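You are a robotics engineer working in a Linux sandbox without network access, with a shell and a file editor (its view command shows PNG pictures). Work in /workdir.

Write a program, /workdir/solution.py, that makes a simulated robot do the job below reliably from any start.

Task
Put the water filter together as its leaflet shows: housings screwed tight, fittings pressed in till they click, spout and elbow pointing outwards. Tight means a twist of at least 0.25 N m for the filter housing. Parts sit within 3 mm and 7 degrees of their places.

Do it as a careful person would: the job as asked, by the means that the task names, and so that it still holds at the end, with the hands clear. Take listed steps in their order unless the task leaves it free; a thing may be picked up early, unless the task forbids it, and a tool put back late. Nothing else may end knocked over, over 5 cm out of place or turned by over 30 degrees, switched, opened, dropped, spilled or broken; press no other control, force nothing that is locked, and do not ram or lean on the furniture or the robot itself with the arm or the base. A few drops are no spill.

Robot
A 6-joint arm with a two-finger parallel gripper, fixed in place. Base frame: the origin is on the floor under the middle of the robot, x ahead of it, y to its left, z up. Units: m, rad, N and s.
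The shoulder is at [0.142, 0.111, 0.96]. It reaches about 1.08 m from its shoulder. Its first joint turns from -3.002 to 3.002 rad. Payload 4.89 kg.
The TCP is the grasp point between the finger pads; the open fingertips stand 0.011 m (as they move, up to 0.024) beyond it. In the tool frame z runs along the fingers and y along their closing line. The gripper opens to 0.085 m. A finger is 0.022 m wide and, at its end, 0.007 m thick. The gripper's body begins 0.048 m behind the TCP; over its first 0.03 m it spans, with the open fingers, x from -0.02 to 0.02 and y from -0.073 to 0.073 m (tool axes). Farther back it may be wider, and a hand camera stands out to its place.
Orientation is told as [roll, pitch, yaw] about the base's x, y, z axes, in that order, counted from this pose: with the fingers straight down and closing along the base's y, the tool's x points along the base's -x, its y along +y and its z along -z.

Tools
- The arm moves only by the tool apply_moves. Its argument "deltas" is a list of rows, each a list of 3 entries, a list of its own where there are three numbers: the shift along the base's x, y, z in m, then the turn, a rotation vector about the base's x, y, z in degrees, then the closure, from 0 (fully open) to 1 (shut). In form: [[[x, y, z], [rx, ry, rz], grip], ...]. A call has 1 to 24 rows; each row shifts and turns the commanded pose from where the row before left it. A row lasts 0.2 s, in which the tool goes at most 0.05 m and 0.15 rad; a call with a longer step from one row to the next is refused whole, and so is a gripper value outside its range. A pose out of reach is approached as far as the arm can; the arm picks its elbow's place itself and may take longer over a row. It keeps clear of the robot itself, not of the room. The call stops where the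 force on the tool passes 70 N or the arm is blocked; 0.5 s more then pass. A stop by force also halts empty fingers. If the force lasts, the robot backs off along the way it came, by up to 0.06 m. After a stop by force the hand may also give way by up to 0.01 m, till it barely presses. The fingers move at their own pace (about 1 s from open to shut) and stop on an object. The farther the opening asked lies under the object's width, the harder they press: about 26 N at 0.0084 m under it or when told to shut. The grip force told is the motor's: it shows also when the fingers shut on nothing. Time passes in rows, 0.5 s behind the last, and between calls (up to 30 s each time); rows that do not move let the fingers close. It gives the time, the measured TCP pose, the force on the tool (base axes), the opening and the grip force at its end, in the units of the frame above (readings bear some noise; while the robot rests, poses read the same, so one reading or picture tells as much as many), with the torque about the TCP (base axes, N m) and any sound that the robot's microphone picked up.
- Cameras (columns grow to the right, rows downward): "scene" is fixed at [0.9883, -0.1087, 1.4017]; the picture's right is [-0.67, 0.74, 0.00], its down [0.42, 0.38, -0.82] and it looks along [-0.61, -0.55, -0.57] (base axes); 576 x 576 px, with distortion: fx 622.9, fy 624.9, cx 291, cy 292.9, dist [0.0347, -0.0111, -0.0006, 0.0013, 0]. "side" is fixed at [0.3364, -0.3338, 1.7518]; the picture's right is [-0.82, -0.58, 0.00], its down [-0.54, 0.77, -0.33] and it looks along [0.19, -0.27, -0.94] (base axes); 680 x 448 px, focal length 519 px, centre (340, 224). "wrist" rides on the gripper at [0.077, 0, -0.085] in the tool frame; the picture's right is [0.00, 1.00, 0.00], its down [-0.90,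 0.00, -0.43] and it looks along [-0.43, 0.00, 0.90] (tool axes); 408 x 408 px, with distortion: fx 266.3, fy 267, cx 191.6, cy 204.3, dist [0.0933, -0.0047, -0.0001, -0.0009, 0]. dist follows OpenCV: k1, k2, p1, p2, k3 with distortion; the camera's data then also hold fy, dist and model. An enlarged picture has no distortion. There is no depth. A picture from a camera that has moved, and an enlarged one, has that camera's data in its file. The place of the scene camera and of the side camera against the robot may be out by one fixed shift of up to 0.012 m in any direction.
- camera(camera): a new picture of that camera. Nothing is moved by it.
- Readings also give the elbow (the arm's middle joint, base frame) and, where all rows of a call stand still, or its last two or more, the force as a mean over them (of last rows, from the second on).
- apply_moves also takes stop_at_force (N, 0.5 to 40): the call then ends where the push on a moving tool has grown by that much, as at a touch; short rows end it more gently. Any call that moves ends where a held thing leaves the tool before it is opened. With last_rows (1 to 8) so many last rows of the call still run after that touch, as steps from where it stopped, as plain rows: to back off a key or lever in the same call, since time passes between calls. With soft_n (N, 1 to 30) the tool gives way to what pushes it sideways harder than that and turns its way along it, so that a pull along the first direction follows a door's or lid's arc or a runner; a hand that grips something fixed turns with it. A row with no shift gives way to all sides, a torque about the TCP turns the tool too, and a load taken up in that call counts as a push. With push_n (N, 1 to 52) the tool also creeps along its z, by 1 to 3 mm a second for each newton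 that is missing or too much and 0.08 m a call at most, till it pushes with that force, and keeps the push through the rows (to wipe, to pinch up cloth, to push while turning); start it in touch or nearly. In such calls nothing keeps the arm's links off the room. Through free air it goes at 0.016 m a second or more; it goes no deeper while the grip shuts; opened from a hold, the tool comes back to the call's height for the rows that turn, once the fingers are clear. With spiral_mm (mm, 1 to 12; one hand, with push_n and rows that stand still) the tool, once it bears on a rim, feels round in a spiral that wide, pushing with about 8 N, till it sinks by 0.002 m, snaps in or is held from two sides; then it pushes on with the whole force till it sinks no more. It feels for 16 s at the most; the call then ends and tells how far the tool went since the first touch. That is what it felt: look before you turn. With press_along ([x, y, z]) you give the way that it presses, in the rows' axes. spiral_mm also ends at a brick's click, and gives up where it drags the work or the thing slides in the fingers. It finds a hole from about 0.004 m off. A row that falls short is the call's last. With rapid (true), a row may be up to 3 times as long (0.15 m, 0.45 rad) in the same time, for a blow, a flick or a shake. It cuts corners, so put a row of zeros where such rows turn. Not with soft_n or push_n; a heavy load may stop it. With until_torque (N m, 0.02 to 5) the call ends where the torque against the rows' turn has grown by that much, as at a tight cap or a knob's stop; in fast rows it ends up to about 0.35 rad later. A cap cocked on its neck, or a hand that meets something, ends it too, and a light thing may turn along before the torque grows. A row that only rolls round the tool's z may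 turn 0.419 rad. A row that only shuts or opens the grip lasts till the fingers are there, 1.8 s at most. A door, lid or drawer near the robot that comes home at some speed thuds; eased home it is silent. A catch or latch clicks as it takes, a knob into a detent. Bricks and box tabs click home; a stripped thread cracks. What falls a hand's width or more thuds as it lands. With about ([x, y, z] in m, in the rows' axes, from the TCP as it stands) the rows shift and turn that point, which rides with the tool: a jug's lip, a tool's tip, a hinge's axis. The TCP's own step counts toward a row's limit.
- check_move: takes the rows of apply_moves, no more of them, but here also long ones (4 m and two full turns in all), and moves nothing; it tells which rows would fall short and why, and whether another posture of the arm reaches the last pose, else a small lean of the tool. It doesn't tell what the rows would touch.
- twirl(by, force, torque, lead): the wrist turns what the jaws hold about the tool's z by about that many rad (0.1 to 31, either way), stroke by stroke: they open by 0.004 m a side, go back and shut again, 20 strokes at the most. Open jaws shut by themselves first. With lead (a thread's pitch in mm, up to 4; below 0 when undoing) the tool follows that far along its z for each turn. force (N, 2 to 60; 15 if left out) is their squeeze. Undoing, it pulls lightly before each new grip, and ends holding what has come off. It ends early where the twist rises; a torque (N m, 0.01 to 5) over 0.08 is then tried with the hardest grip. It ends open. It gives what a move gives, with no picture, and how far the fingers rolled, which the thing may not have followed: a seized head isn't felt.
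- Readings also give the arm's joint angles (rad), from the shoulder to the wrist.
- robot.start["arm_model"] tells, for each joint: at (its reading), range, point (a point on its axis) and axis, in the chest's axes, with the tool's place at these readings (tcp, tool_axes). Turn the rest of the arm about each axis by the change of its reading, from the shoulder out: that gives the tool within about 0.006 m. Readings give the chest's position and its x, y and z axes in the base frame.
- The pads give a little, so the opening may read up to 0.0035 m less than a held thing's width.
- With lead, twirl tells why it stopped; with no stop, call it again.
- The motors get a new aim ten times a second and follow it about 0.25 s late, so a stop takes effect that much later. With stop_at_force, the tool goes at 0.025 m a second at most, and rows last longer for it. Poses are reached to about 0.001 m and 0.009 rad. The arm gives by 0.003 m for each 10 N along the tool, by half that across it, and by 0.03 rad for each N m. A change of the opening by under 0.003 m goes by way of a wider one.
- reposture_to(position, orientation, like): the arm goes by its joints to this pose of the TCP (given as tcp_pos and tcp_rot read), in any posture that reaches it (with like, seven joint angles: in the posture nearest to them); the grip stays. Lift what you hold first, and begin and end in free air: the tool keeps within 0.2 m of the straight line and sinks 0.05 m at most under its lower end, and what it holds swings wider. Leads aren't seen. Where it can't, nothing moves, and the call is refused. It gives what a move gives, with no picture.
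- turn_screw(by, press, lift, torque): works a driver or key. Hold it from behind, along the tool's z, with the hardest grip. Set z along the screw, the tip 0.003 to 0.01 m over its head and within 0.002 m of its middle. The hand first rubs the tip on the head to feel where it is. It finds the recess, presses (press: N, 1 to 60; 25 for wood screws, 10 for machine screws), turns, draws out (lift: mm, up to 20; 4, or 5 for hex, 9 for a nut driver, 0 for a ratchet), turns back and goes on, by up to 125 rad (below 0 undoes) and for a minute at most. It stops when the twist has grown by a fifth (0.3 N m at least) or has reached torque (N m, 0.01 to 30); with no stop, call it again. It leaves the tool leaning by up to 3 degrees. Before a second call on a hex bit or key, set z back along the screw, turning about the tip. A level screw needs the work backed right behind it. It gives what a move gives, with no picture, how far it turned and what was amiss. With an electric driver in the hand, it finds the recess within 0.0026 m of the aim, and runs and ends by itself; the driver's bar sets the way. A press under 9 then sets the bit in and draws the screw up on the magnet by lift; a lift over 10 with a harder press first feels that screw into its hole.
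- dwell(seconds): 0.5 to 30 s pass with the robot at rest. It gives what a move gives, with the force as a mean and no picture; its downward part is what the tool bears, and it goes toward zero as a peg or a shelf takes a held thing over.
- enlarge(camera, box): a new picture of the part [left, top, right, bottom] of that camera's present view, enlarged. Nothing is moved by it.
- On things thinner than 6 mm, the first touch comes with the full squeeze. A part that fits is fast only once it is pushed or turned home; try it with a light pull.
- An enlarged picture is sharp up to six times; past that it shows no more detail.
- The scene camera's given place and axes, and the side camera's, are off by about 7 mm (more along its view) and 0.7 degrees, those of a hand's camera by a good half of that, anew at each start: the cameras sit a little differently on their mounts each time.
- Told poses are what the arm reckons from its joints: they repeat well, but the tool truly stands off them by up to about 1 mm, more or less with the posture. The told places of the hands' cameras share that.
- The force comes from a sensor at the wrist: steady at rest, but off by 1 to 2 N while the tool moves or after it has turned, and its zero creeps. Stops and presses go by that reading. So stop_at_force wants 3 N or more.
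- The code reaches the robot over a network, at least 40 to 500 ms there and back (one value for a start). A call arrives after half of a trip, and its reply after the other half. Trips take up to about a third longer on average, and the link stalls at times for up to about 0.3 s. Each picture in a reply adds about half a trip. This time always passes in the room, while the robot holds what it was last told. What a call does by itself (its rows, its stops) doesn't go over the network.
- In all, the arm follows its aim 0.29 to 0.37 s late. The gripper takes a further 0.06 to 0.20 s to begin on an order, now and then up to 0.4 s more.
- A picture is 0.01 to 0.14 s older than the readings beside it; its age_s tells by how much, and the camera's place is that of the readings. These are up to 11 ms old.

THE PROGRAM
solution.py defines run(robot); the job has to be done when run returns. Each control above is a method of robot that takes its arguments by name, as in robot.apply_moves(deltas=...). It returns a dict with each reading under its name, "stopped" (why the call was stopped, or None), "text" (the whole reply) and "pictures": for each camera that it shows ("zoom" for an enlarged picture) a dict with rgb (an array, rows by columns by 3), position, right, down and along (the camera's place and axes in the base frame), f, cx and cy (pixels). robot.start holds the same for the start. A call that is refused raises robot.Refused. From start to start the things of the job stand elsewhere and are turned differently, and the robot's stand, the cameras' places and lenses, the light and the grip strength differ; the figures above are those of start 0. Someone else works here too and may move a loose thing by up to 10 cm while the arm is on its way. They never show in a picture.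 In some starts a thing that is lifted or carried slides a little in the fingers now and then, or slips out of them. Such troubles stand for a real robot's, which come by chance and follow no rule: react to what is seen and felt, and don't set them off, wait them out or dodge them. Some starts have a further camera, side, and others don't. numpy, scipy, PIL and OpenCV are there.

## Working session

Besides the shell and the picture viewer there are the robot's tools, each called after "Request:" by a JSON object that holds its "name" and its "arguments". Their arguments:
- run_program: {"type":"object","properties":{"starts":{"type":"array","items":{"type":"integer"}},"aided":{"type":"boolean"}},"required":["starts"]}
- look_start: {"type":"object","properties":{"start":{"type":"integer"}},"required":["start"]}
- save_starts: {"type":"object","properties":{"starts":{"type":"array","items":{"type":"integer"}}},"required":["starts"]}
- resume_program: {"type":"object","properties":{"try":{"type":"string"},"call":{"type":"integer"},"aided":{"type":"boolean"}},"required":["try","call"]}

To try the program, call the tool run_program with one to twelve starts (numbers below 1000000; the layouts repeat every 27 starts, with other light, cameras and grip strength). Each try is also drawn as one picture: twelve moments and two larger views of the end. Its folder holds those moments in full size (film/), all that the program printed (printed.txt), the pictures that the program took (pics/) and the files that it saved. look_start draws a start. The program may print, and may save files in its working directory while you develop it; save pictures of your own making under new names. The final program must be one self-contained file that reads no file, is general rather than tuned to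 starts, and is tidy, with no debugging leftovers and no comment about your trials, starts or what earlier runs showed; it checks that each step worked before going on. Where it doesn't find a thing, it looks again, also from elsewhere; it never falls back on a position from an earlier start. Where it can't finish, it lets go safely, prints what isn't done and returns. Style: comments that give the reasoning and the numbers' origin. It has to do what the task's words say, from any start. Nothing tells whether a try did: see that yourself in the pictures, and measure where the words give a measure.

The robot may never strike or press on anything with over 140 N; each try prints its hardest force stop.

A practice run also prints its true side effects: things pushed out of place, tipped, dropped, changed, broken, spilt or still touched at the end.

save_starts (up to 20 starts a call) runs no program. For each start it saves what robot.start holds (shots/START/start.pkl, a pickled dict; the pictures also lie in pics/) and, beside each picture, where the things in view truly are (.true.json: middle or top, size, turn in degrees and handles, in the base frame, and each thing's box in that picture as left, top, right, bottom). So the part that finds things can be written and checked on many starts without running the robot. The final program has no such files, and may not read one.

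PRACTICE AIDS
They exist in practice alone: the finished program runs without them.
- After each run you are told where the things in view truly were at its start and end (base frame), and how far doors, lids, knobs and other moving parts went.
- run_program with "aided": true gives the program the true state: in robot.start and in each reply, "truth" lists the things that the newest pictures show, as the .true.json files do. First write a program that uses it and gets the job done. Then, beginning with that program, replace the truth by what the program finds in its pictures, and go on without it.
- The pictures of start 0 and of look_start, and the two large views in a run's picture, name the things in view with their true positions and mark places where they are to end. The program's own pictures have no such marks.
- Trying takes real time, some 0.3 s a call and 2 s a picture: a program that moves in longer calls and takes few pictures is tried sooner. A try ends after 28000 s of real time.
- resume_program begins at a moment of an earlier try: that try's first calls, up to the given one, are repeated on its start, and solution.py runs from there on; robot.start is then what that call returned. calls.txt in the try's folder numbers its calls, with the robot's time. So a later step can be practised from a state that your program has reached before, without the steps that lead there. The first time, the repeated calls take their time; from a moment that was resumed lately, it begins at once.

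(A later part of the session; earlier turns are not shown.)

```bash
cd /workdir/dev; cat p1_parts.py
```

```text
"""Assemble the water filter in the order of its leaflet.

The hand camera finds every part by fitting the part's outline to edges in the
pictures, after calibrating itself on the filter base. Each part is then taken
with a grasp that is checked for reach and clearance, looked at in the fingers,
and set into its seat by feel. Parts that lie on their side or are in the way
are first stood up somewhere else; a part that gets lost is searched for again.

Poses are 4 x 4 matrices in metres. The parts' shapes are given in millimetres,
as measured from calibrated close-ups; a part's origin is the middle of its foot
and its z axis points up when it is mounted.
"""
import itertools
import math
from collections import Counter, namedtuple
from functools import cached_property, lru_cache

import cv2
import numpy as np
from numpy.linalg import inv, norm
from scipy.optimize import linprog
from scipy.spatial import ConvexHull
from scipy.spatial.transform import Rotation

MM = 1e-3
DEG = math.pi / 180
UP = np.array([0.0, 0.0, 1.0])
TABLE = 0.74  # height of the bench top


class Trouble(Exception):
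    """A step did not go as planned; the message says what was seen or felt."""


# --------------------------------------------------------------------------
# Geometry
# --------------------------------------------------------------------------

def frame(position=(0, 0, 0), yaw=0.0, pitch=0.0):
    """The pose at a position, pitched about y and then turned about z."""
    cy, sy, cp, sp = math.cos(yaw), math.sin(yaw), math.cos(pitch), math.sin(pitch)
    return np.array([[cy * cp, -sy, cy * sp, position[0]],
                     [sy * cp, cy, sy * sp, position[1]],
                     [-sp, 0, cp, position[2]],
                     [0, 0, 0, 1.0]])


def twist(shift=(0, 0, 0), turn=(0, 0, 0), about=(0, 0, 0)):
    """The motion that turns by a rotation vector about a point, then shifts."""
    motion = np.eye(4)
    motion[:3, :3] = Rotation.from_rotvec(turn).as_matrix()
    motion[:3, 3] = np.add(shift, about) - motion[:3, :3] @ about
    return motion


def shifted(pose, shift):
    moved = pose.copy()
    moved[:3, 3] += shift
    return moved


def place(pose, points):
    return np.asarray(points) @ pose[:3, :3].T + pose[:3, 3]


def turn_between(first, second):
    return Rotation.from_matrix(second[:3, :3] @ first[:3, :3].T).as_rotvec()


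def heading(vector):
    return math.atan2(vector[1], vector[0])


def tilt(pose):
    return math.acos(np.clip(pose[2, 2], -1, 1))


def stands(pose):
    """Whether a thing is the right way up; in a loose hole it may lean by 10 degrees or so."""
    return tilt(pose) < 17 * DEG


def unit(vectors):
    return vectors / np.maximum(norm(vectors, axis=-1, keepdims=True), 1e-12)


def circle(radius, z, x=0.0, y=0.0, count=32):
    """Points on a level circle that is given in millimetres."""
    angle = np.arange(count) * 2 * math.pi / count
    return MM * np.column_stack([x + radius * np.cos(angle), y + radius * np.sin(angle),
                                 np.full(count, float(z))])


def lattice(xs, ys, zs):
    return MM * np.array(list(itertools.product(xs, ys, zs)), float)


# --------------------------------------------------------------------------
# Shapes
# --------------------------------------------------------------------------

class Solid:
    """A convex piece of a thing. `skin` holds points that show its paint."""

    def __init__(self, points, paint=None, skin=(), axis=None, bore=0.0):
        self.points, self.paint, self.axis, self.bore = points, paint, axis, bore
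        self.skin = np.reshape(skin, (-1, 3))
        self.planes = np.unique(ConvexHull(points).equations.round(6), axis=0)
        self.centre = points.mean(axis=0)
        self.radius = norm(points - self.centre, axis=1).max()


def lathe(profile, paint, at=np.eye(4), ends=(0.7, 0.7), bore=0.0):
    """A turned solid from (radius, z) pairs. Its end faces show the paint at
    the fractions `ends` of their radius, or not at all where that is 0."""
    skin = [circle((r0 + r1) / 2, z0 + (z1 - z0) * part, count=8)
            for (r0, z0), (r1, z1) in zip(profile, profile[1:]) if z1 - z0 > 4
            for part in (0.3, 0.7)]
    skin += [circle(r * part, z, count=8)
             for (r, z), part in zip((profile[0], profile[-1]), ends) if part]
    points = np.vstack([circle(r, z) for r, z in profile])
    return Solid(place(at, points), paint, place(at, np.reshape(skin, (-1, 3))),
                 at[:3, 2], bore * MM)


def pipe(corners, radius, paint):
    """A bent tube through (x, z) corners, as a chain of straight pieces."""
    pieces = []
    for (x0, z0), (x1, z1) in zip(corners, corners[1:]):
        at = frame((x0 * MM, 0, z0 * MM), pitch=math.atan2(x1 - x0, z1 - z0))
        length = math.hypot(x1 - x0, z1 - z0)
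        pieces.append(lathe([(radius, 0), (radius, length)], paint, at, (0, 0)))
    return pieces


class Grip:
    """A stretch low..high of an axis of a part, where the pads can squeeze it.

    The axis is the z of the frame `axes`, and the fingers close along its y, turned
    by one of the `azimuths`. A grip off the line of the part's stem `bears` only a
    light push (N). The pads have to cover at least `cover` of the stretch."""

    def __init__(self, width, low, high, azimuths=(0,), axes=np.eye(4), bears=math.inf, cover=3.2):
        self.width, self.low, self.high, self.cover = width * MM, low * MM, high * MM, cover * MM
        self.azimuths, self.axes, self.bears = azimuths, axes, bears


class Kind:
    """What one sort of thing looks like, how it can rest and how it is held.

    `marks` are loops that show as edges besides the outline, `dabs` are further
    (paint, points) pairs, `rests` are (pitch, roll) angles in degrees, `stem` is
    the length of the part's plug, and `clarity` is under 1 where glass or polish
    hides some of the outline."""

    def __init__(self, name, solids, marks=(), dabs=(), grips=(), rests=((0, 0),),
                 is_round=True, stem=0.0, clarity=1.0):
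        self.name, self.solids, self.marks, self.grips = name, solids, marks, grips
        self.is_round, self.stem, self.clarity = is_round, stem * MM, clarity
        self.dabs = [(s.paint, s.skin) for s in solids if s.paint and len(s.skin)] + list(dabs)
        self.points = np.vstack([s.points for s in solids])
        self.centre = (self.points.min(axis=0) + self.points.max(axis=0)) / 2
        self.radius = norm(self.points - self.centre, axis=1).max()
        self.height = self.points[:, 2].max()
        self.rests = [self.resting(*angles) for angles in rests]
        self.lying = [rest for rest in self.rests if abs(rest[2, 2]) < 0.7]

    def resting(self, pitch, roll):
        """The pose so turned, touching z = 0, with its middle over the origin."""
        pose = frame(pitch=pitch * DEG) @ twist(turn=(roll * DEG, 0, 0))
        middle = place(pose, self.centre)
        return shifted(pose, (-middle[0], -middle[1], -place(pose, self.points)[:, 2].min()))

    @cached_property
    def balls(self):
        """Points all over the thing, as balls of no radius, for clearance checks."""
        points = np.vstack([points for solid in self.solids
                            for points in (solid.points[::3], solid.skin, solid.points[-1:])] + list(self.marks))
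        return np.column_stack([points, np.zeros(len(points))])


class Thing:
    """One part and where it is believed to be; `pose` is None while it is lost."""

    def __init__(self, kind, pose=None):
        self.kind, self.pose = kind, pose
        self.was_at, self.mounted = None, False

    @property
    def centre(self):
        return place(self.pose, self.kind.centre)

    @property
    def heights(self):
        """The z of its lowest and its highest point."""
        z = place(self.pose, self.kind.points)[:, 2]
        return z.min(), z.max()


PLATE_TOP, NECK_TOP, SPIGOT_TOP, PORT_TOP = 28.0, 47.8, 62.0, 43.2
RACK_TOP, BLOCK_TOP, CARTRIDGE_TOP = 21.0, 30.0, 98.0
NECKS = {'yellow': (-88, 27), 'black': (0, 27), 'green': (88, 27)}
PORTS = {'blue': (-110, -40), 'black': (-55, -40), 'red': (0, -40),
         'orange': (55, -40), 'steel': (110, -40)}
WIDE_HOLES, NARROW_HOLES = (-156, -104, -52), (0, 52, 104, 156)  # x along the rack
HOUSING_FOOT, THREAD, PITCH = 35.0, 6.0, 3.0  # a tight housing's height, and its thread
STEM, BUNG_STEM = 14.2, 9.0  # all fittings plug in with the same stem
STANDING, ON_SIDE, ON_HEAD = (0, 0), (90, 0), (180, 0)


def at_mm(x, y, z=0.0, yaw=0.0):
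    return frame((x * MM, y * MM, z * MM), yaw)


def stem(paint):
    return lathe([(3.7, 0), (4.6, 1), (4.6, STEM)], paint, ends=(0, 0))


def plank(half_x, half_y, top):
    return Solid(lattice((-half_x, half_x), (-half_y, half_y), (0, top)), 'wood',
                 lattice((-0.8 * half_x, half_x / 6, 0.8 * half_x), (-0.7 * half_y, 0.7 * half_y), (top,)))


def top_edge(half_x, half_y, top):
    return lattice((-half_x, half_x), (-half_y, half_y), (top,))[[0, 1, 3, 2]]


def make_base():
    solids = [Solid(lattice((-135, 135), (-68, 68), (0, PLATE_TOP - 0.5)), 'white',
                    lattice((-125, -44, 44, 125), (0, 55), (PLATE_TOP,)))]
    marks, dabs = [], []
    for paint, (x, y) in NECKS.items():
        solids.append(lathe([(23.2, PLATE_TOP), (23.2, 46), (21.5, NECK_TOP - 0.3)],
                            None, at_mm(x, y)))
        solids.append(lathe([(6, NECK_TOP), (6, 60), (4, SPIGOT_TOP)], None, at_mm(x, y)))
        marks.append(circle(18.25, NECK_TOP - 0.3, x, y))
        dabs.append((paint, circle(13, NECK_TOP, x, y, 8)))
    for paint, (x, y) in PORTS.items():
        solids.append(lathe([(10.25, PLATE_TOP), (10.25, PORT_TOP)], paint, at_mm(x, y), (0, 0.8)))
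    return Kind('filter base', solids, marks, dabs)


def make_cartridge(name, paint):
    body = lathe([(19, 0), (19, CARTRIDGE_TOP)], paint)
    marks = [circle(19, 9), circle(19, 89), circle(6.5, CARTRIDGE_TOP)]
    return Kind(name, [body], marks, grips=[Grip(38, 68, 96), Grip(38, 35, 63), Grip(38, 4, 32)],
                rests=[STANDING, ON_SIDE])


BASE = make_base()
RACK = Kind('rack', [plank(175, 22, RACK_TOP)],
            [top_edge(175, 22, RACK_TOP)] + [circle(6.5, RACK_TOP, x) for x in WIDE_HOLES]
            + [circle(5.2, RACK_TOP, x) for x in NARROW_HOLES])
BLOCK = Kind('spout block', [plank(37.5, 30, BLOCK_TOP)], [top_edge(37.5, 30, BLOCK_TOP)],
             is_round=False)
# The next job's board of upright rods stands close beside the mat.
RODS = Kind('board of rods',
            [plank(55, 84, 22)] + [lathe([(6, 22), (6, top)], paint, at_mm(x, y), (0, 0))
                                   for x in (-30, 30) for y, top, paint in
                                   ((-60, 134, 'green'), (0, 134, 'green'), (60, 174, None))],
            [top_edge(55, 84, 22)], is_round=False)
CARTRIDGES = {'yellow': make_cartridge('sediment cartridge', 'yellow'),
              'black': make_cartridge('carbon cartridge', 'black'),
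              'green': make_cartridge('mineral cartridge', 'green')}
SEAL = Kind('seal', [lathe([(27.3, 0), (27.3, 5.5)], 'red', ends=(0.93, 0.93), bore=23.4)],
            [circle(23.4, 5.5)], grips=[Grip(54.5, 0, 5.8)])
BUNG = Kind('bung', [lathe([(5.1, 0), (6, 1), (6, BUNG_STEM)], 'sky'),
                     lathe([(10, BUNG_STEM), (11, 10), (11, 18), (10, 19)], 'sky', ends=(0.8, 0.7))],
            grips=[Grip(21.8, 10, 18)], rests=[STANDING, (62, 0), ON_SIDE, ON_HEAD], stem=BUNG_STEM)
HOUSING = Kind('housing', [lathe([(27.5, 0), (27.5, 12.5)], None),
                           lathe([(27.8, 12.5), (27.8, 121.3)], 'glass', ends=(0, 0)),
                           lathe([(28.6, 121.3), (28.6, 133.8), (25.5, 137)], 'steel', ends=(0, 0.7))],
               [circle(27.5, 12.5), circle(28.6, 121.3)],
               grips=[Grip(56.3, 116, 134), Grip(55.6, 64, 92), Grip(55.6, 26, 54)],
               rests=[STANDING, ON_SIDE], clarity=0.85)
METER = Kind('pressure meter',
             [stem(None), lathe([(8, STEM), (8, 20.5)], None),
              lathe([(12, 20.5), (16.5, 24.7), (16.5, 38), (14.7, 39)], 'black', ends=(0, 0))],
             [circle(14.7, 39)], [('white', circle(8, 39.1, count=8))],
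             [Grip(33, 24.7, 38)], [STANDING, ON_SIDE, (62, 0), ON_HEAD], stem=STEM)
STOPPER = Kind('flush stopper',
               [stem('red'), lathe([(8, STEM), (9.3, 16.3), (9.3, 30.5), (8, 32)], 'red')],
               grips=[Grip(18.4, 16.3, 30.5)], rests=[STANDING, ON_SIDE, ON_HEAD], stem=STEM)
VALVE = Kind('valve',
             [stem('orange'), lathe([(11.8, STEM), (13.8, 16), (13.8, 31.7), (11.7, 34)], 'orange')],
             grips=[Grip(27, 16, 31.7)], rests=[STANDING, ON_SIDE, ON_HEAD], stem=STEM)
# The elbow's arm and the spout's bow point along their +x.
ARM_AXIS = frame((0, 0, 30.3 * MM), pitch=90 * DEG)
ELBOW = Kind('inlet elbow',
             [stem('blue'), lathe([(9.45, STEM), (9.45, 37.4), (6.3, 40.6)], 'blue'),
              lathe([(8, 5), (8, 26)], 'blue', ARM_AXIS, (0, 0))],
             [place(ARM_AXIS, circle(6.6, 29))],
             grips=[Grip(19, 16, 37, (0, 180)), Grip(35.5, 24, 36.5, (90, 270), at_mm(8.3, 0))],
             rests=[STANDING, ON_HEAD, (0, 90), (0, -90)], is_round=False, stem=STEM)
BOW = [(0, 47), (0, 156.5), (9.5, 172), (23, 180.5), (51, 180.5), (65, 174), (71.5, 160.5), (70.5, 139)]
BOW_AXIS = frame((0, 0, 180.5 * MM), pitch=90 * DEG)
SPOUT = Kind('spout', [stem(None), lathe([(10, STEM), (10, 45), (8, 47)], 'steel', ends=(0, 0))]
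             + pipe(BOW, 6, 'steel'),
             grips=[Grip(12, 134, 158, (0, 20, 160, 180, 200, 340)),
                    Grip(12, 22, 46, (0, 20, 40, 140, 160, 180, 200, 220, 320, 340), BOW_AXIS, bears=6),
                    Grip(12, 76, 104, (90, 270))],
             rests=[STANDING, (0, 91.7), (0, -91.7)], is_round=False, stem=STEM, clarity=0.85)
```

```bash
cd /workdir/dev; cat p2_vision.py
```

```text
# --------------------------------------------------------------------------
# Vision
# --------------------------------------------------------------------------

# Hue range in degrees and saturation range of each paint under white light.
PAINTS = {'red': (-18, 11, 0.45, 1), 'orange': (11, 36, 0.52, 1), 'yellow': (33, 66, 0.45, 1),
          'green': (85, 170, 0.25, 1), 'sky': (190, 217, 0.42, 1), 'blue': (214, 245, 0.45, 1),
          'wood': (15, 50, 0.15, 0.7), 'glass': (150, 240, 0.04, 0.55)}


def step(value, edge, width):
    """A soft comparison: 0 well under the edge, 1 well over it."""
    return np.clip(0.5 + (value - edge) / width, 0, 1)


def sample(image, pixels):
    """Bilinear values at pixels of shape (n, m, 2); 0 outside the picture."""
    return cv2.remap(image, pixels.astype(np.float32), None, cv2.INTER_LINEAR)


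def colour_slopes(rgb):
    """Squared colour gradient as (cos, sin) of its doubled direction, so that an
    edge counts whichever side is brighter. Logarithms make an edge as strong in
    the hand's shadow as in the light."""
    log = np.log(rgb.astype(np.float32) + 15)
    colour = np.dstack([0.8 * log.mean(axis=2), log[..., 0] - log[..., 1], log[..., 2] - log[..., 1]])
    gx, gy = cv2.Sobel(colour, -1, 1, 0) / 8, cv2.Sobel(colour, -1, 0, 1) / 8
    return np.dstack([(gx * gx - gy * gy).sum(axis=2), 2 * (gx * gy).sum(axis=2)])


class View:
    """An undistorted picture with its camera. `mount` corrects the told camera
    pose, `gains` undo the colour cast and `hand` lists solids that block the view."""

    def __init__(self, picture, mount=np.eye(4), gains=(1, 1, 1), hand=()):
        left, _, right = np.linalg.svd(np.column_stack(
            [picture['right'], picture['down'], picture['along']]))
        self.told = frame(picture['position'])
        self.told[:3, :3] = left @ right
        self.rgb, self.f = picture['rgb'], picture['f']
        self.middle = np.array([picture['cx'], picture['cy']])
        if 'dist' in picture:
            lens = np.array([[self.f, 0, picture['cx']], [0, picture['fy'], picture['cy']], [0, 0, 1]])
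            plain = lens.copy()
            plain[1, 1] = self.f
            self.rgb = cv2.undistort(self.rgb, lens, np.asarray(picture['dist'], float), None, plain)
        self.size = np.array(self.rgb.shape[1::-1])
        self.hand = list(hand)
        self.correct(mount, gains)

    def correct(self, mount, gains):
        self.pose = self.told @ mount
        self.eye, self.axes = self.pose[:3, 3], self.pose[:3, :3]
        self.gains, self.masks = np.asarray(gains, np.float32), {}

    def project(self, points):
        local = (points - self.eye) @ self.axes
        return self.middle + self.f * local[..., :2] / np.maximum(local[..., 2:], 1e-3)

    def inside(self, pixels, margin=4):
        return np.all((pixels > margin) & (pixels < self.size - 1 - margin), axis=-1)

    def on_level(self, pixels, z):
        """Where the rays of pixels meet the height z."""
        plane = (np.asarray(pixels) - self.middle) / self.f
        rays = np.concatenate([plane, np.ones(plane.shape[:-1] + (1,))], -1) @ self.axes.T
        return self.eye + rays * (z - self.eye[2]) / np.minimum(rays[..., 2:], -1e-3)

    def scale(self, point):
        """Pixels per metre at a point."""
        return self.f / max((point - self.eye) @ self.axes[:, 2], 1e-3)

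    def paint(self, name):
        """How well each pixel agrees with a paint, from 0 to 1."""
        if 'hsv' not in self.masks:
            smooth = cv2.GaussianBlur(self.rgb.astype(np.float32), (0, 0), 0.9)
            self.masks['hsv'] = cv2.cvtColor((smooth + 3) * self.gains, cv2.COLOR_RGB2HSV)
            self.masks['glare'] = step(smooth.max(axis=2), 240, 20)
        if name not in self.masks:
            hue, saturation, value = cv2.split(self.masks['hsv'])
            level = value / np.median(value)  # the exposure differs from picture to picture
            if name == 'black':
                mask = step(-level, -0.75, 0.4) * step(-saturation, -0.45, 0.2)
            elif name == 'white':
                mask = step(level, 0.5, 0.3) * step(-saturation, -0.2, 0.12)
            elif name == 'steel':
                mask = step(-saturation, -0.35, 0.2)
            else:
                first, last, pale, deep = PAINTS[name]
                # Glare clips the strongest channel: it pales a paint and turns orange yellowish.
                pale = pale * (1 - 0.45 * self.masks['glare'])
                last = last + 12 * (name == 'orange') * self.masks['glare']
                away = np.abs((hue - (first + last) / 2 + 180) % 360 - 180)
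                mask = (step(-away, (first - last) / 2, 6) * step(saturation, pale, pale / 3)
                        * step(-saturation, -deep - 0.05, 0.1))
            self.masks[name] = mask.astype(np.float32)
        return self.masks[name]

    @cached_property
    def free(self):
        """1 where the hand does not block the picture."""
        mask = np.zeros(self.rgb.shape[:2], np.float32)
        mask[3:-3, 3:-3] = 1
        for solid, pose in self.hand:
            hull = cv2.convexHull(self.project(place(pose, solid.points)).astype(np.int32))
            cv2.fillConvexPoly(mask, hull, 0)
        return mask

    @cached_property
    def slopes(self):
        return colour_slopes(cv2.GaussianBlur(self.rgb.astype(np.float32), (0, 0), 0.7))

    @cached_property
    def grain(self):
        """The gradient that an edge must exceed to stand out from the noise."""
        return max(0.025, 2.5 * math.sqrt(np.median(norm(self.slopes, axis=2))))

    @cached_property
    def lines(self):
        """Edge directions with all clear edges equally strong, spread a little."""
        even = self.slopes / (norm(self.slopes, axis=2, keepdims=True) + self.grain ** 2)
        return cv2.GaussianBlur(even.astype(np.float32), (0, 0), 1.0)

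    def edges(self, pixels, normals, reach):
        """Offset along the normals to the likeliest edge, and its weight in 0..1."""
        offsets = np.arange(-reach - 1, reach + 1.1, 0.5)
        slopes = sample(self.slopes, pixels[:, None] + offsets[None, :, None] * normals[:, None])
        along = np.sqrt(np.maximum(0, np.einsum('ijk,ik->ij', slopes, doubled(normals))))
        peak = along[:, 2:-2] * (along[:, 2:-2] >= np.maximum(along[:, 1:-3], along[:, 3:-1]))
        best = 2 + np.argmax(peak * np.exp(-(offsets[2:-2] / reach) ** 2), axis=1)
        rows = np.arange(len(pixels))
        before, top, after = along[rows, best - 2], along[rows, best], along[rows, best + 2]
        fine = np.clip(0.5 * (after - before) / np.maximum(2 * top - before - after, 1e-9), -0.5, 0.5)
        strength = peak[rows, best - 2] ** 2
        return offsets[best] + fine, strength / (strength + self.grain ** 2)


def mosaic(tiles):
    """One picture from enlarged tiles that were taken at one pose, the top left first."""
    first, last = tiles[0], tiles[-1]
    middle = np.array([first['cx'], first['cy']])
    size = middle + (last['rgb'].shape[0] - np.array([last['cx'], last['cy']])) * first['f'] / last['f']
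    rgb = np.zeros((int(size[1]), int(size[0]), 3), np.uint8)
    for tile in tiles:
        zoom = first['f'] / tile['f']
        warp = np.column_stack([zoom * np.eye(2), middle - zoom * np.array([tile['cx'], tile['cy']])])
        cv2.warpAffine(tile['rgb'], warp, rgb.shape[1::-1], rgb, borderMode=cv2.BORDER_TRANSPARENT)
    return dict(first, rgb=rgb)


def doubled(normals):
    return np.column_stack([normals[:, 0] ** 2 - normals[:, 1] ** 2,
                            2 * normals[:, 0] * normals[:, 1]])


def posed(things):
    return [(solid, thing.pose) for thing in things if thing.pose is not None
            for solid in thing.kind.solids]


def hidden(eye, points, solids, beyond=0.0):
    """Which points lie behind one of the (solid, pose) pairs, seen from the eye.
    Solids are shrunk by 0.4 mm so that they do not hide their own surface. With
    `beyond`, a solid up to that far behind a point counts as well."""
    length = norm(points - eye, axis=1)
    rays = (points - eye) / length[:, None]
    covered = np.zeros(len(points), bool)
    for solid, pose in solids:
        to_centre = place(pose, solid.centre) - eye
        near = to_centre @ to_centre - (rays @ to_centre) ** 2 < solid.radius ** 2
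        near &= ~covered
        if solid.bore or not near.any():
            continue
        normals = solid.planes[:, :3] @ pose[:3, :3].T
        outside = normals @ (eye - pose[:3, 3]) + solid.planes[:, 3] + 0.4 * MM
        rate = rays[near] @ normals.T
        cross = -outside / np.where(np.abs(rate) < 1e-9, 1e-9, rate)
        enter = np.where(rate < 0, cross, 0).max(axis=1)
        leave = np.where(rate >= 0, cross, np.inf).min(axis=1)
        covered[near] = (enter < leave) & (enter < length[near] + beyond)
    return covered


def outline(view, kind, pose, others=()):
    """The visible points of a thing's outline and marks, with their normals in
    the picture, and the share of them that is neither covered nor out of frame."""
    loops = []
    # The base's plate is left out: its bevel, foot and shadow look all alike.
    for solid in kind.solids[kind is BASE:]:
        points = place(pose, solid.points)
        loops.append(points[cv2.convexHull(view.project(points).astype(np.float32),
                                           returnPoints=False).ravel()])
    rims = len(loops)
    loops += [place(pose, mark) for mark in kind.marks]
    spacing = max(2.0, view.scale(place(pose, kind.centre)) * min(kind.radius, 0.06) / 20)
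    found, normals, is_mark = [], [], []
    for index, loop in enumerate(loops):
        loop = np.vstack([loop, loop[:1]])
        sides = np.diff(view.project(loop), axis=0)
        lengths = np.maximum(norm(sides, axis=1), 1e-9)
        ends = np.cumsum(lengths)
        spots = np.arange(spacing / 2, ends[-1], max(spacing, ends[-1] / 200))
        side = np.searchsorted(ends, spots)
        part = ((ends[side] - spots) / lengths[side])[:, None]
        found.append(loop[side] * part + loop[side + 1] * (1 - part))
        normals.append(sides[side, ::-1] * (1, -1) / lengths[side, None])
        is_mark.append(np.full(len(spots), index >= rims))
    points, normals, is_mark = np.vstack(found), np.vstack(normals), np.concatenate(is_mark)
    # Where two solids of a small part overlap, their paint leaves no edge.
    own = [(solid, pose) for solid in kind.solids]
    keep = ~hidden(view.eye, points, own)
    if kind is not BASE:
        rim = keep & ~is_mark
        keep[rim] = ~hidden(view.eye, points[rim], own, beyond=0.05)
    points, normals = points[keep], normals[keep]
    seen = view.inside(view.project(points))
    seen[seen] = ~hidden(view.eye, points[seen], view.hand + list(others))
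    return points[seen], normals[seen], seen.mean() if len(seen) else 0.0


def paint_match(view, kind, pose, others=()):
    """The mean agreement of the thing's visible skin with its paints."""
    solids = [(solid, pose) for solid in kind.solids] + view.hand + list(others)
    points = place(pose, np.vstack([skin for _, skin in kind.dabs]))
    pixels = view.project(points)
    seen = view.inside(pixels) & ~hidden(view.eye, points, solids)
    paints = np.concatenate([[paint] * len(skin) for paint, skin in kind.dabs])
    shares = [sample(view.paint(paint), pixels[seen & (paints == paint)][None]).mean()
              for paint in sorted(set(paints[seen]))]
    return np.mean(shares) if shares else 0.5


def edge_match(view, kind, pose, others=()):
    """How well a thing's outline lies on a view's edges (0..1), and how much of it shows."""
    points, normals, share = outline(view, kind, pose, others)
    if len(points) < 10:
        return 0.0, 0.0
    offset, weight = view.edges(view.project(points), normals, 2.5)
    slack = 1.0 + 0.3 * MM * view.scale(points.mean(axis=0))
    return np.mean(weight * np.exp(-(offset / slack) ** 2)) / kind.clarity, share


def match(view, kind, pose, others=()):
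    """As edge_match, but the paint has to agree as well."""
    edges, share = edge_match(view, kind, pose, others)
    return edges * min(1.0, 0.15 + 1.2 * paint_match(view, kind, pose, others)), share


def support(views, kind, pose, others=()):
    """The match over several views, each weighted by how much it shows. It is
    lowered where all together show little, since a few edges match by chance."""
    scores, shares = np.array([match(view, kind, pose, others) for view in views]).T
    weights = shares ** 2 + 1e-9
    return scores @ weights / weights.sum() * min(1.0, shares.sum() / 0.7)


def edge_equations(view, kind, pose, others, reach):
    """For each outline point: where it is, how its offset in the picture grows
    with a shift in space, that offset to the nearest edge, and a weight."""
    points, normals, _ = outline(view, kind, pose, others)
    if len(points) < 10:
        return np.zeros((0, 3)), np.zeros((0, 3)), np.zeros(0), np.zeros(0)
    pixels = view.project(points)
    offset, weight = view.edges(pixels, normals, reach)
    depth = (points - view.eye) @ view.axes[:, 2]
    lean = -np.sum(normals * (pixels - view.middle), axis=1) / view.f
    gradient = np.column_stack([normals, lean]) @ view.axes.T * (view.f / depth)[:, None]
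    # Neighbouring points err alike: a view counts as 40 points of 0.7 px at most.
    return points, gradient, offset, weight * min(1.0, 40 / len(points)) / 0.7 ** 2


def solve(rows, offsets, weights, sigma, so_far, reach):
    """Robust least squares with a prior of the given sigma about the start."""
    prior = np.diag(1 / np.square(sigma))
    change = np.zeros(len(sigma))
    for limit in (reach, reach / 2, reach / 3, reach / 3):
        scaled = rows.T * (weights / (1 + ((offsets - rows @ change) / max(limit, 0.7)) ** 2) ** 2)
        change = np.linalg.solve(scaled @ rows + prior, scaled @ offsets - prior @ so_far)
    return change


# Freedom of a fit: standard deviations of shifts along and turns about x, y, z.
FIXED = 1e-6
ON_FLAT = (10 * MM, 10 * MM, FIXED, FIXED, FIXED, 20 * DEG)
PROPPED = (10 * MM, 10 * MM, 3 * MM, 10 * DEG, 10 * DEG, 20 * DEG)
LEANING = (3 * MM, 3 * MM, 0.5 * MM, 2 * DEG, 2 * DEG, 20 * DEG)
SEATED = (0.2 * MM, 0.2 * MM, 5 * MM, 1 * DEG, 1 * DEG, 10 * DEG)
FREE = (10 * MM, 10 * MM, 10 * MM, 20 * DEG, 20 * DEG, 20 * DEG)


def refine(views, kind, pose, sigma, others=(), reaches=(4, 3, 2), axes=np.eye(3), pivot=None):
    """Move a pose until its outline lies on the views' edges. `sigma` holds along
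    `axes`, and turns are about the point `pivot` of the thing."""
    so_far = np.zeros(6)
    for reach in reaches:
        about = place(pose, kind.centre if pivot is None else pivot)
        parts = [edge_equations(view, kind, pose, others, reach) for view in views]
        points, gradient, offsets, weights = (np.concatenate(part) for part in zip(*parts))
        rows = np.hstack([gradient @ axes, np.cross(points - about, gradient) @ axes])
        change = solve(rows, offsets, weights, sigma, so_far, reach)
        so_far += change
        pose = twist(axes @ change[:3], axes @ change[3:], about) @ pose
    return pose


def slide(view, kind, pose, span, others=(), level=True):
    """Try the outline at all shifts up to `span` in the picture. Returns the best
    score and the pose moved there, on its level or else square to the view."""
    points, normals, share = outline(view, kind, pose, others)
    if len(points) < 10 or share < 0.2:
        return 0.0, pose
    every = max(1, len(points) // 90)
    pixels, direction = view.project(points[::every]), doubled(normals[::every])
    centre = place(pose, kind.centre)
    far = int(min(60, span * view.scale(centre))) + 1
    lines = cv2.copyMakeBorder(view.lines, far, far, far, far, cv2.BORDER_CONSTANT)
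    scores = sum(lines[y:y + 2 * far + 1, x:x + 2 * far + 1] @ way.astype(np.float32)
                 for (x, y), way in zip(pixels.round().astype(int), direction)) / len(pixels)
    row, column = np.unravel_index(np.argmax(scores), scores.shape)
    shift = np.array([column - far, row - far])
    if level:
        move = view.on_level(view.project(centre) + shift, centre[2]) - centre
    else:
        move = view.axes[:, :2] @ shift / view.scale(centre)
    return scores[row, column], shifted(pose, move)


def calibrate(views, base, others=()):
    """Fit the hand camera's error on its mount together with the base's pose.
    Views at several turns of the wrist tell the two apart. The priors are the
    task's figures for the hand camera: about 4 mm, more along its view, and
    0.4 degrees."""
    sigma = (4 * MM, 4 * MM, 8 * MM) + (0.5 * DEG,) * 3 + (20 * MM, 20 * MM, 5 * DEG)
    mount, so_far, sightings = np.eye(4), np.zeros(9), []
    # Each view first finds the base by itself, since they may disagree by 1 cm.
    for view in views:
        seen_at = refine([view], BASE, slide(view, BASE, base, 15 * MM, others)[1], FREE, others,
                         (6, 4, 3, 2))
        score, share = match(view, BASE, seen_at, others)
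        if score > 0.4 and share > 0.4:
            sightings.append((view, inv(view.pose) @ seen_at))
    if len(sightings) < 3:
        raise Trouble('saw too little of the base to calibrate the camera')
    for number, reach in enumerate((8, 8, 3, 2, 2)):
        rows, offsets, weights = [], [], []
        for view, from_camera in sightings:
            view.correct(mount, view.gains)
            seen_at = view.pose @ from_camera if number < 2 else base
            points, gradient, offset, weight = edge_equations(view, BASE, seen_at, others, min(reach, 3))
            wanted = place(base @ inv(seen_at), points)
            offsets.append(offset + np.sum(gradient * (points - wanted), axis=1))
            weights.append(weight)
            rows.append(np.hstack([-gradient @ view.axes,
                                   -np.cross(points - view.eye, gradient) @ view.axes,
                                   gradient[:, :2], np.cross(points - base[:3, 3], gradient)[:, 2:]]))
        change = solve(np.vstack(rows), np.concatenate(offsets), np.concatenate(weights),
                       sigma, so_far, reach)
        so_far += change
        mount = mount @ twist(change[:3], change[3:6])
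        base = twist((*change[6:8], 0), (0, 0, change[8]), base[:3, 3]) @ base
    return mount, base


def white_gains(views, base):
    """Colour gains that make the base's plate grey, from its unclipped pixels."""
    spots = place(base, lattice(range(-125, 126, 10), (-12, -4, 56, 62), (PLATE_TOP,)))
    colours = np.vstack([sample(view.rgb, view.project(spots)[None])[0] for view in views]) * 1.0
    colours = colours[(colours.max(axis=1) < 245) & (colours.min(axis=1) > 60)]
    if len(colours) < 20:
        return np.ones(3)
    return 1 / np.median(colours / colours.mean(axis=1, keepdims=True), axis=0)


def blobs(view, mask, z, least, most):
    """Middles, at the height z, of a mask's patches with an area in least..most."""
    _, _, stats, middles = cv2.connectedComponentsWithStats((mask > 0.5).astype(np.uint8))
    spots = view.on_level(middles[1:], z)
    return [spot for spot, area in zip(spots, stats[1:, cv2.CC_STAT_AREA])
            if area > 8 and least < area / view.scale(spot) ** 2 < most]


def find_base(view):
    """The base's pose from its yellow and green discs, or None. The discs cover
    about 9 cm2 each, less when seen aslant, and stand 176 mm apart."""
    level = TABLE + NECK_TOP * MM
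    best, found = 0.3, None
    for yellow, green in itertools.product(blobs(view, view.paint('yellow'), level, 1.5e-4, 16e-4),
                                           blobs(view, view.paint('green'), level, 1.5e-4, 16e-4)):
        if abs(norm(green - yellow) - 176 * MM) < 18 * MM:
            pose = frame((yellow + green) / 2, heading(green - yellow)) @ at_mm(0, -27, -NECK_TOP)
            pose = refine([view], BASE, slide(view, BASE, pose, 8 * MM)[1], ON_FLAT)
            score = match(view, BASE, refine([view], BASE, pose, FREE))[0]
            if score > best:
                best, found = score, pose
    return found


@lru_cache(maxsize=None)
def stencil(kind, rest):
    """A resting thing from above: the height at which most of its edges lie, the
    points and normals of those edges, and (paint, points) pairs."""
    above = View({'rgb': np.zeros((1200, 1200, 3), np.uint8), 'f': 4000, 'cx': 600, 'cy': 600,
                  'position': 1.5 * UP, 'right': (1, 0, 0), 'down': (0, -1, 0), 'along': -UP})
    pose = kind.rests[rest]
    points, normals, _ = outline(above, kind, pose)
    height = np.quantile(points[:, 2], 0.6, method='nearest')
    level = np.abs(points[:, 2] - height) < 10 * MM
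    dabs = {}
    for paint, skin in kind.dabs:
        skin = place(pose, skin)
        shows = ~hidden(above.eye, skin, posed([Thing(kind, pose)])) & (skin[:, 2] > height - 10 * MM)
        dabs.setdefault(paint, []).extend(skin[shows])
    return (height, points[level], normals[level] * (1, -1),
            [(paint, np.array(skin)) for paint, skin in dabs.items() if skin])


class Plan:
    """Several views merged into one from straight above, for a first search.
    Only what lies at the height asked for agrees between the views."""

    def __init__(self, views, pose, half_x, half_y, cell=2 * MM):
        self.views, self.pose, self.cell = views, pose, cell
        x, y = np.meshgrid(np.arange(-half_x, half_x, cell), np.arange(-half_y, half_y, cell))
        self.spots = place(pose, np.dstack([x, y, np.zeros_like(x)]))

    def layers(self, height):
        """For each view, where the cells at that height appear and how much each
        counts: not at all behind the fingers, and less when seen aslant."""
        points = self.spots + height * UP
        for view in self.views:
            pixels = view.project(points).astype(np.float32)
            steep = unit(view.eye - points)[..., 2].astype(np.float32)
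            yield view, pixels, sample(view.free, pixels) * steep ** 8

    def merge(self, height, paints):
        """Edge directions (as in View.lines) and paint agreements at a height."""
        lines, agreements, weights = 0.0, 0.0, 1e-3
        for view, pixels, weight in self.layers(height):
            shrink = max(0.5, 0.4 * self.cell * view.scale(self.pose[:3, 3]))
            slopes = colour_slopes(sample(cv2.GaussianBlur(view.rgb, (0, 0), shrink), pixels))
            even = slopes / (norm(slopes, axis=2, keepdims=True) + view.grain ** 2)
            lines = lines + weight[..., None] * even
            agreements = agreements + weight * np.array([sample(view.paint(paint), pixels) for paint in paints])
            weights = weights + weight
        return cv2.GaussianBlur(lines / weights[..., None], (0, 0), 0.6), agreements / weights

    def correlate(self, field, points, values):
        """For each cell, the mean of `values` times the field at `points` about it."""
        cells = np.round(points[:, :2] / self.cell).astype(int)
        reach = np.abs(cells).max()
        kernel = np.zeros((2 * reach + 1,) * 2, np.float32)
        np.add.at(kernel, (cells[:, 1] + reach, cells[:, 0] + reach), values / len(points))
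        return cv2.filter2D(np.ascontiguousarray(field, np.float32), -1, kernel, borderType=cv2.BORDER_CONSTANT)

    def seeds(self, kind, rest, count):
        """The likeliest poses of a thing in one of its rests."""
        height, points, normals, dabs = stencil(kind, rest)
        lines, agreements = self.merge(height, [paint for paint, _ in dabs])
        upright = kind.is_round and abs(kind.rests[rest][2, 2]) > 0.99
        steps = 1 if upright else max(18, int(kind.radius / (0.9 * MM)))  # outer edges within 3 mm
        best, yaws = np.zeros(lines.shape[:2], np.float32), np.zeros(lines.shape[:2])
        for yaw in np.arange(steps) * 2 * math.pi / steps:
            turn = frame(yaw=yaw)
            ways = doubled(normals @ turn[:2, :2].T)
            edges = sum(self.correlate(lines[..., k], place(turn, points), ways[:, k]) for k in (0, 1))
            paint = np.mean([self.correlate(agreement, place(turn, skin), 1.0)
                             for agreement, (_, skin) in zip(agreements, dabs)], axis=0)
            scores = (np.maximum(edges, 0) + 0.1) * (paint + 0.1)
            yaws[scores > best] = yaw
            best = np.maximum(best, scores)
        found, least = [], max(0.06, 0.25 * best.max())
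        while len(found) < count and best.max() > least:
            row, column = np.unravel_index(np.argmax(best), best.shape)
            yaw = heading(self.pose[:3, 0]) + yaws[row, column]
            found.append(frame(self.spots[row, column], yaw) @ kind.rests[rest])
            cv2.circle(best, (int(column), int(row)), int(0.6 * kind.radius / self.cell), 0, -1)
        return found


def find_rack(views, base):
    """The rack's pose, with +y towards the base, or None. It is found by its row
    of dark holes, 52 mm apart, since its wood is much like the bench's."""
    pitch, best, found = 52 * MM, 0.4, None
    for view in views:
        grey = cv2.GaussianBlur(view.rgb.mean(axis=2).astype(np.float32), (0, 0), 0.9)
        size = int(22 * MM * view.scale(base[:3, 3]))
        pits = grey < 0.75 * cv2.morphologyEx(grey, cv2.MORPH_CLOSE, np.ones((size, size)))
        spots = np.reshape(blobs(view, pits, TABLE + RACK_TOP * MM, 0.3e-4, 2.5e-4), (-1, 3))
        rows = {}
        for first, second in itertools.combinations(spots, 2):
            if abs(norm(second - first) - pitch) < 3 * MM:
                x, y, _ = place(inv(frame(first, heading(second - first))), spots).T
                count = np.round(x / pitch)
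                in_row = (np.hypot(x - count * pitch, y) < 4 * MM) & (np.abs(count) < 7)
                if in_row.sum() >= 4:
                    rows[tuple(np.flatnonzero(in_row))] = spots[in_row][np.argsort(x[in_row])]
        for row in sorted(rows.values(), key=len)[-4:]:
            along = frame(row[0] - RACK_TOP * MM * UP, heading(row[-1] - row[0]))
            for missing in range(7 - round(norm(row[-1] - row[0]) / pitch)):
                pose = along @ at_mm(156 - 52 * missing, 0)
                if place(inv(pose), base[:3, 3])[1] < 0:
                    pose = pose @ frame(yaw=math.pi)
                pose = refine([view], RACK, pose, ON_FLAT)
                score = match(view, RACK, pose)[0]
                if score > best:
                    best, found = score, pose
    return found
```

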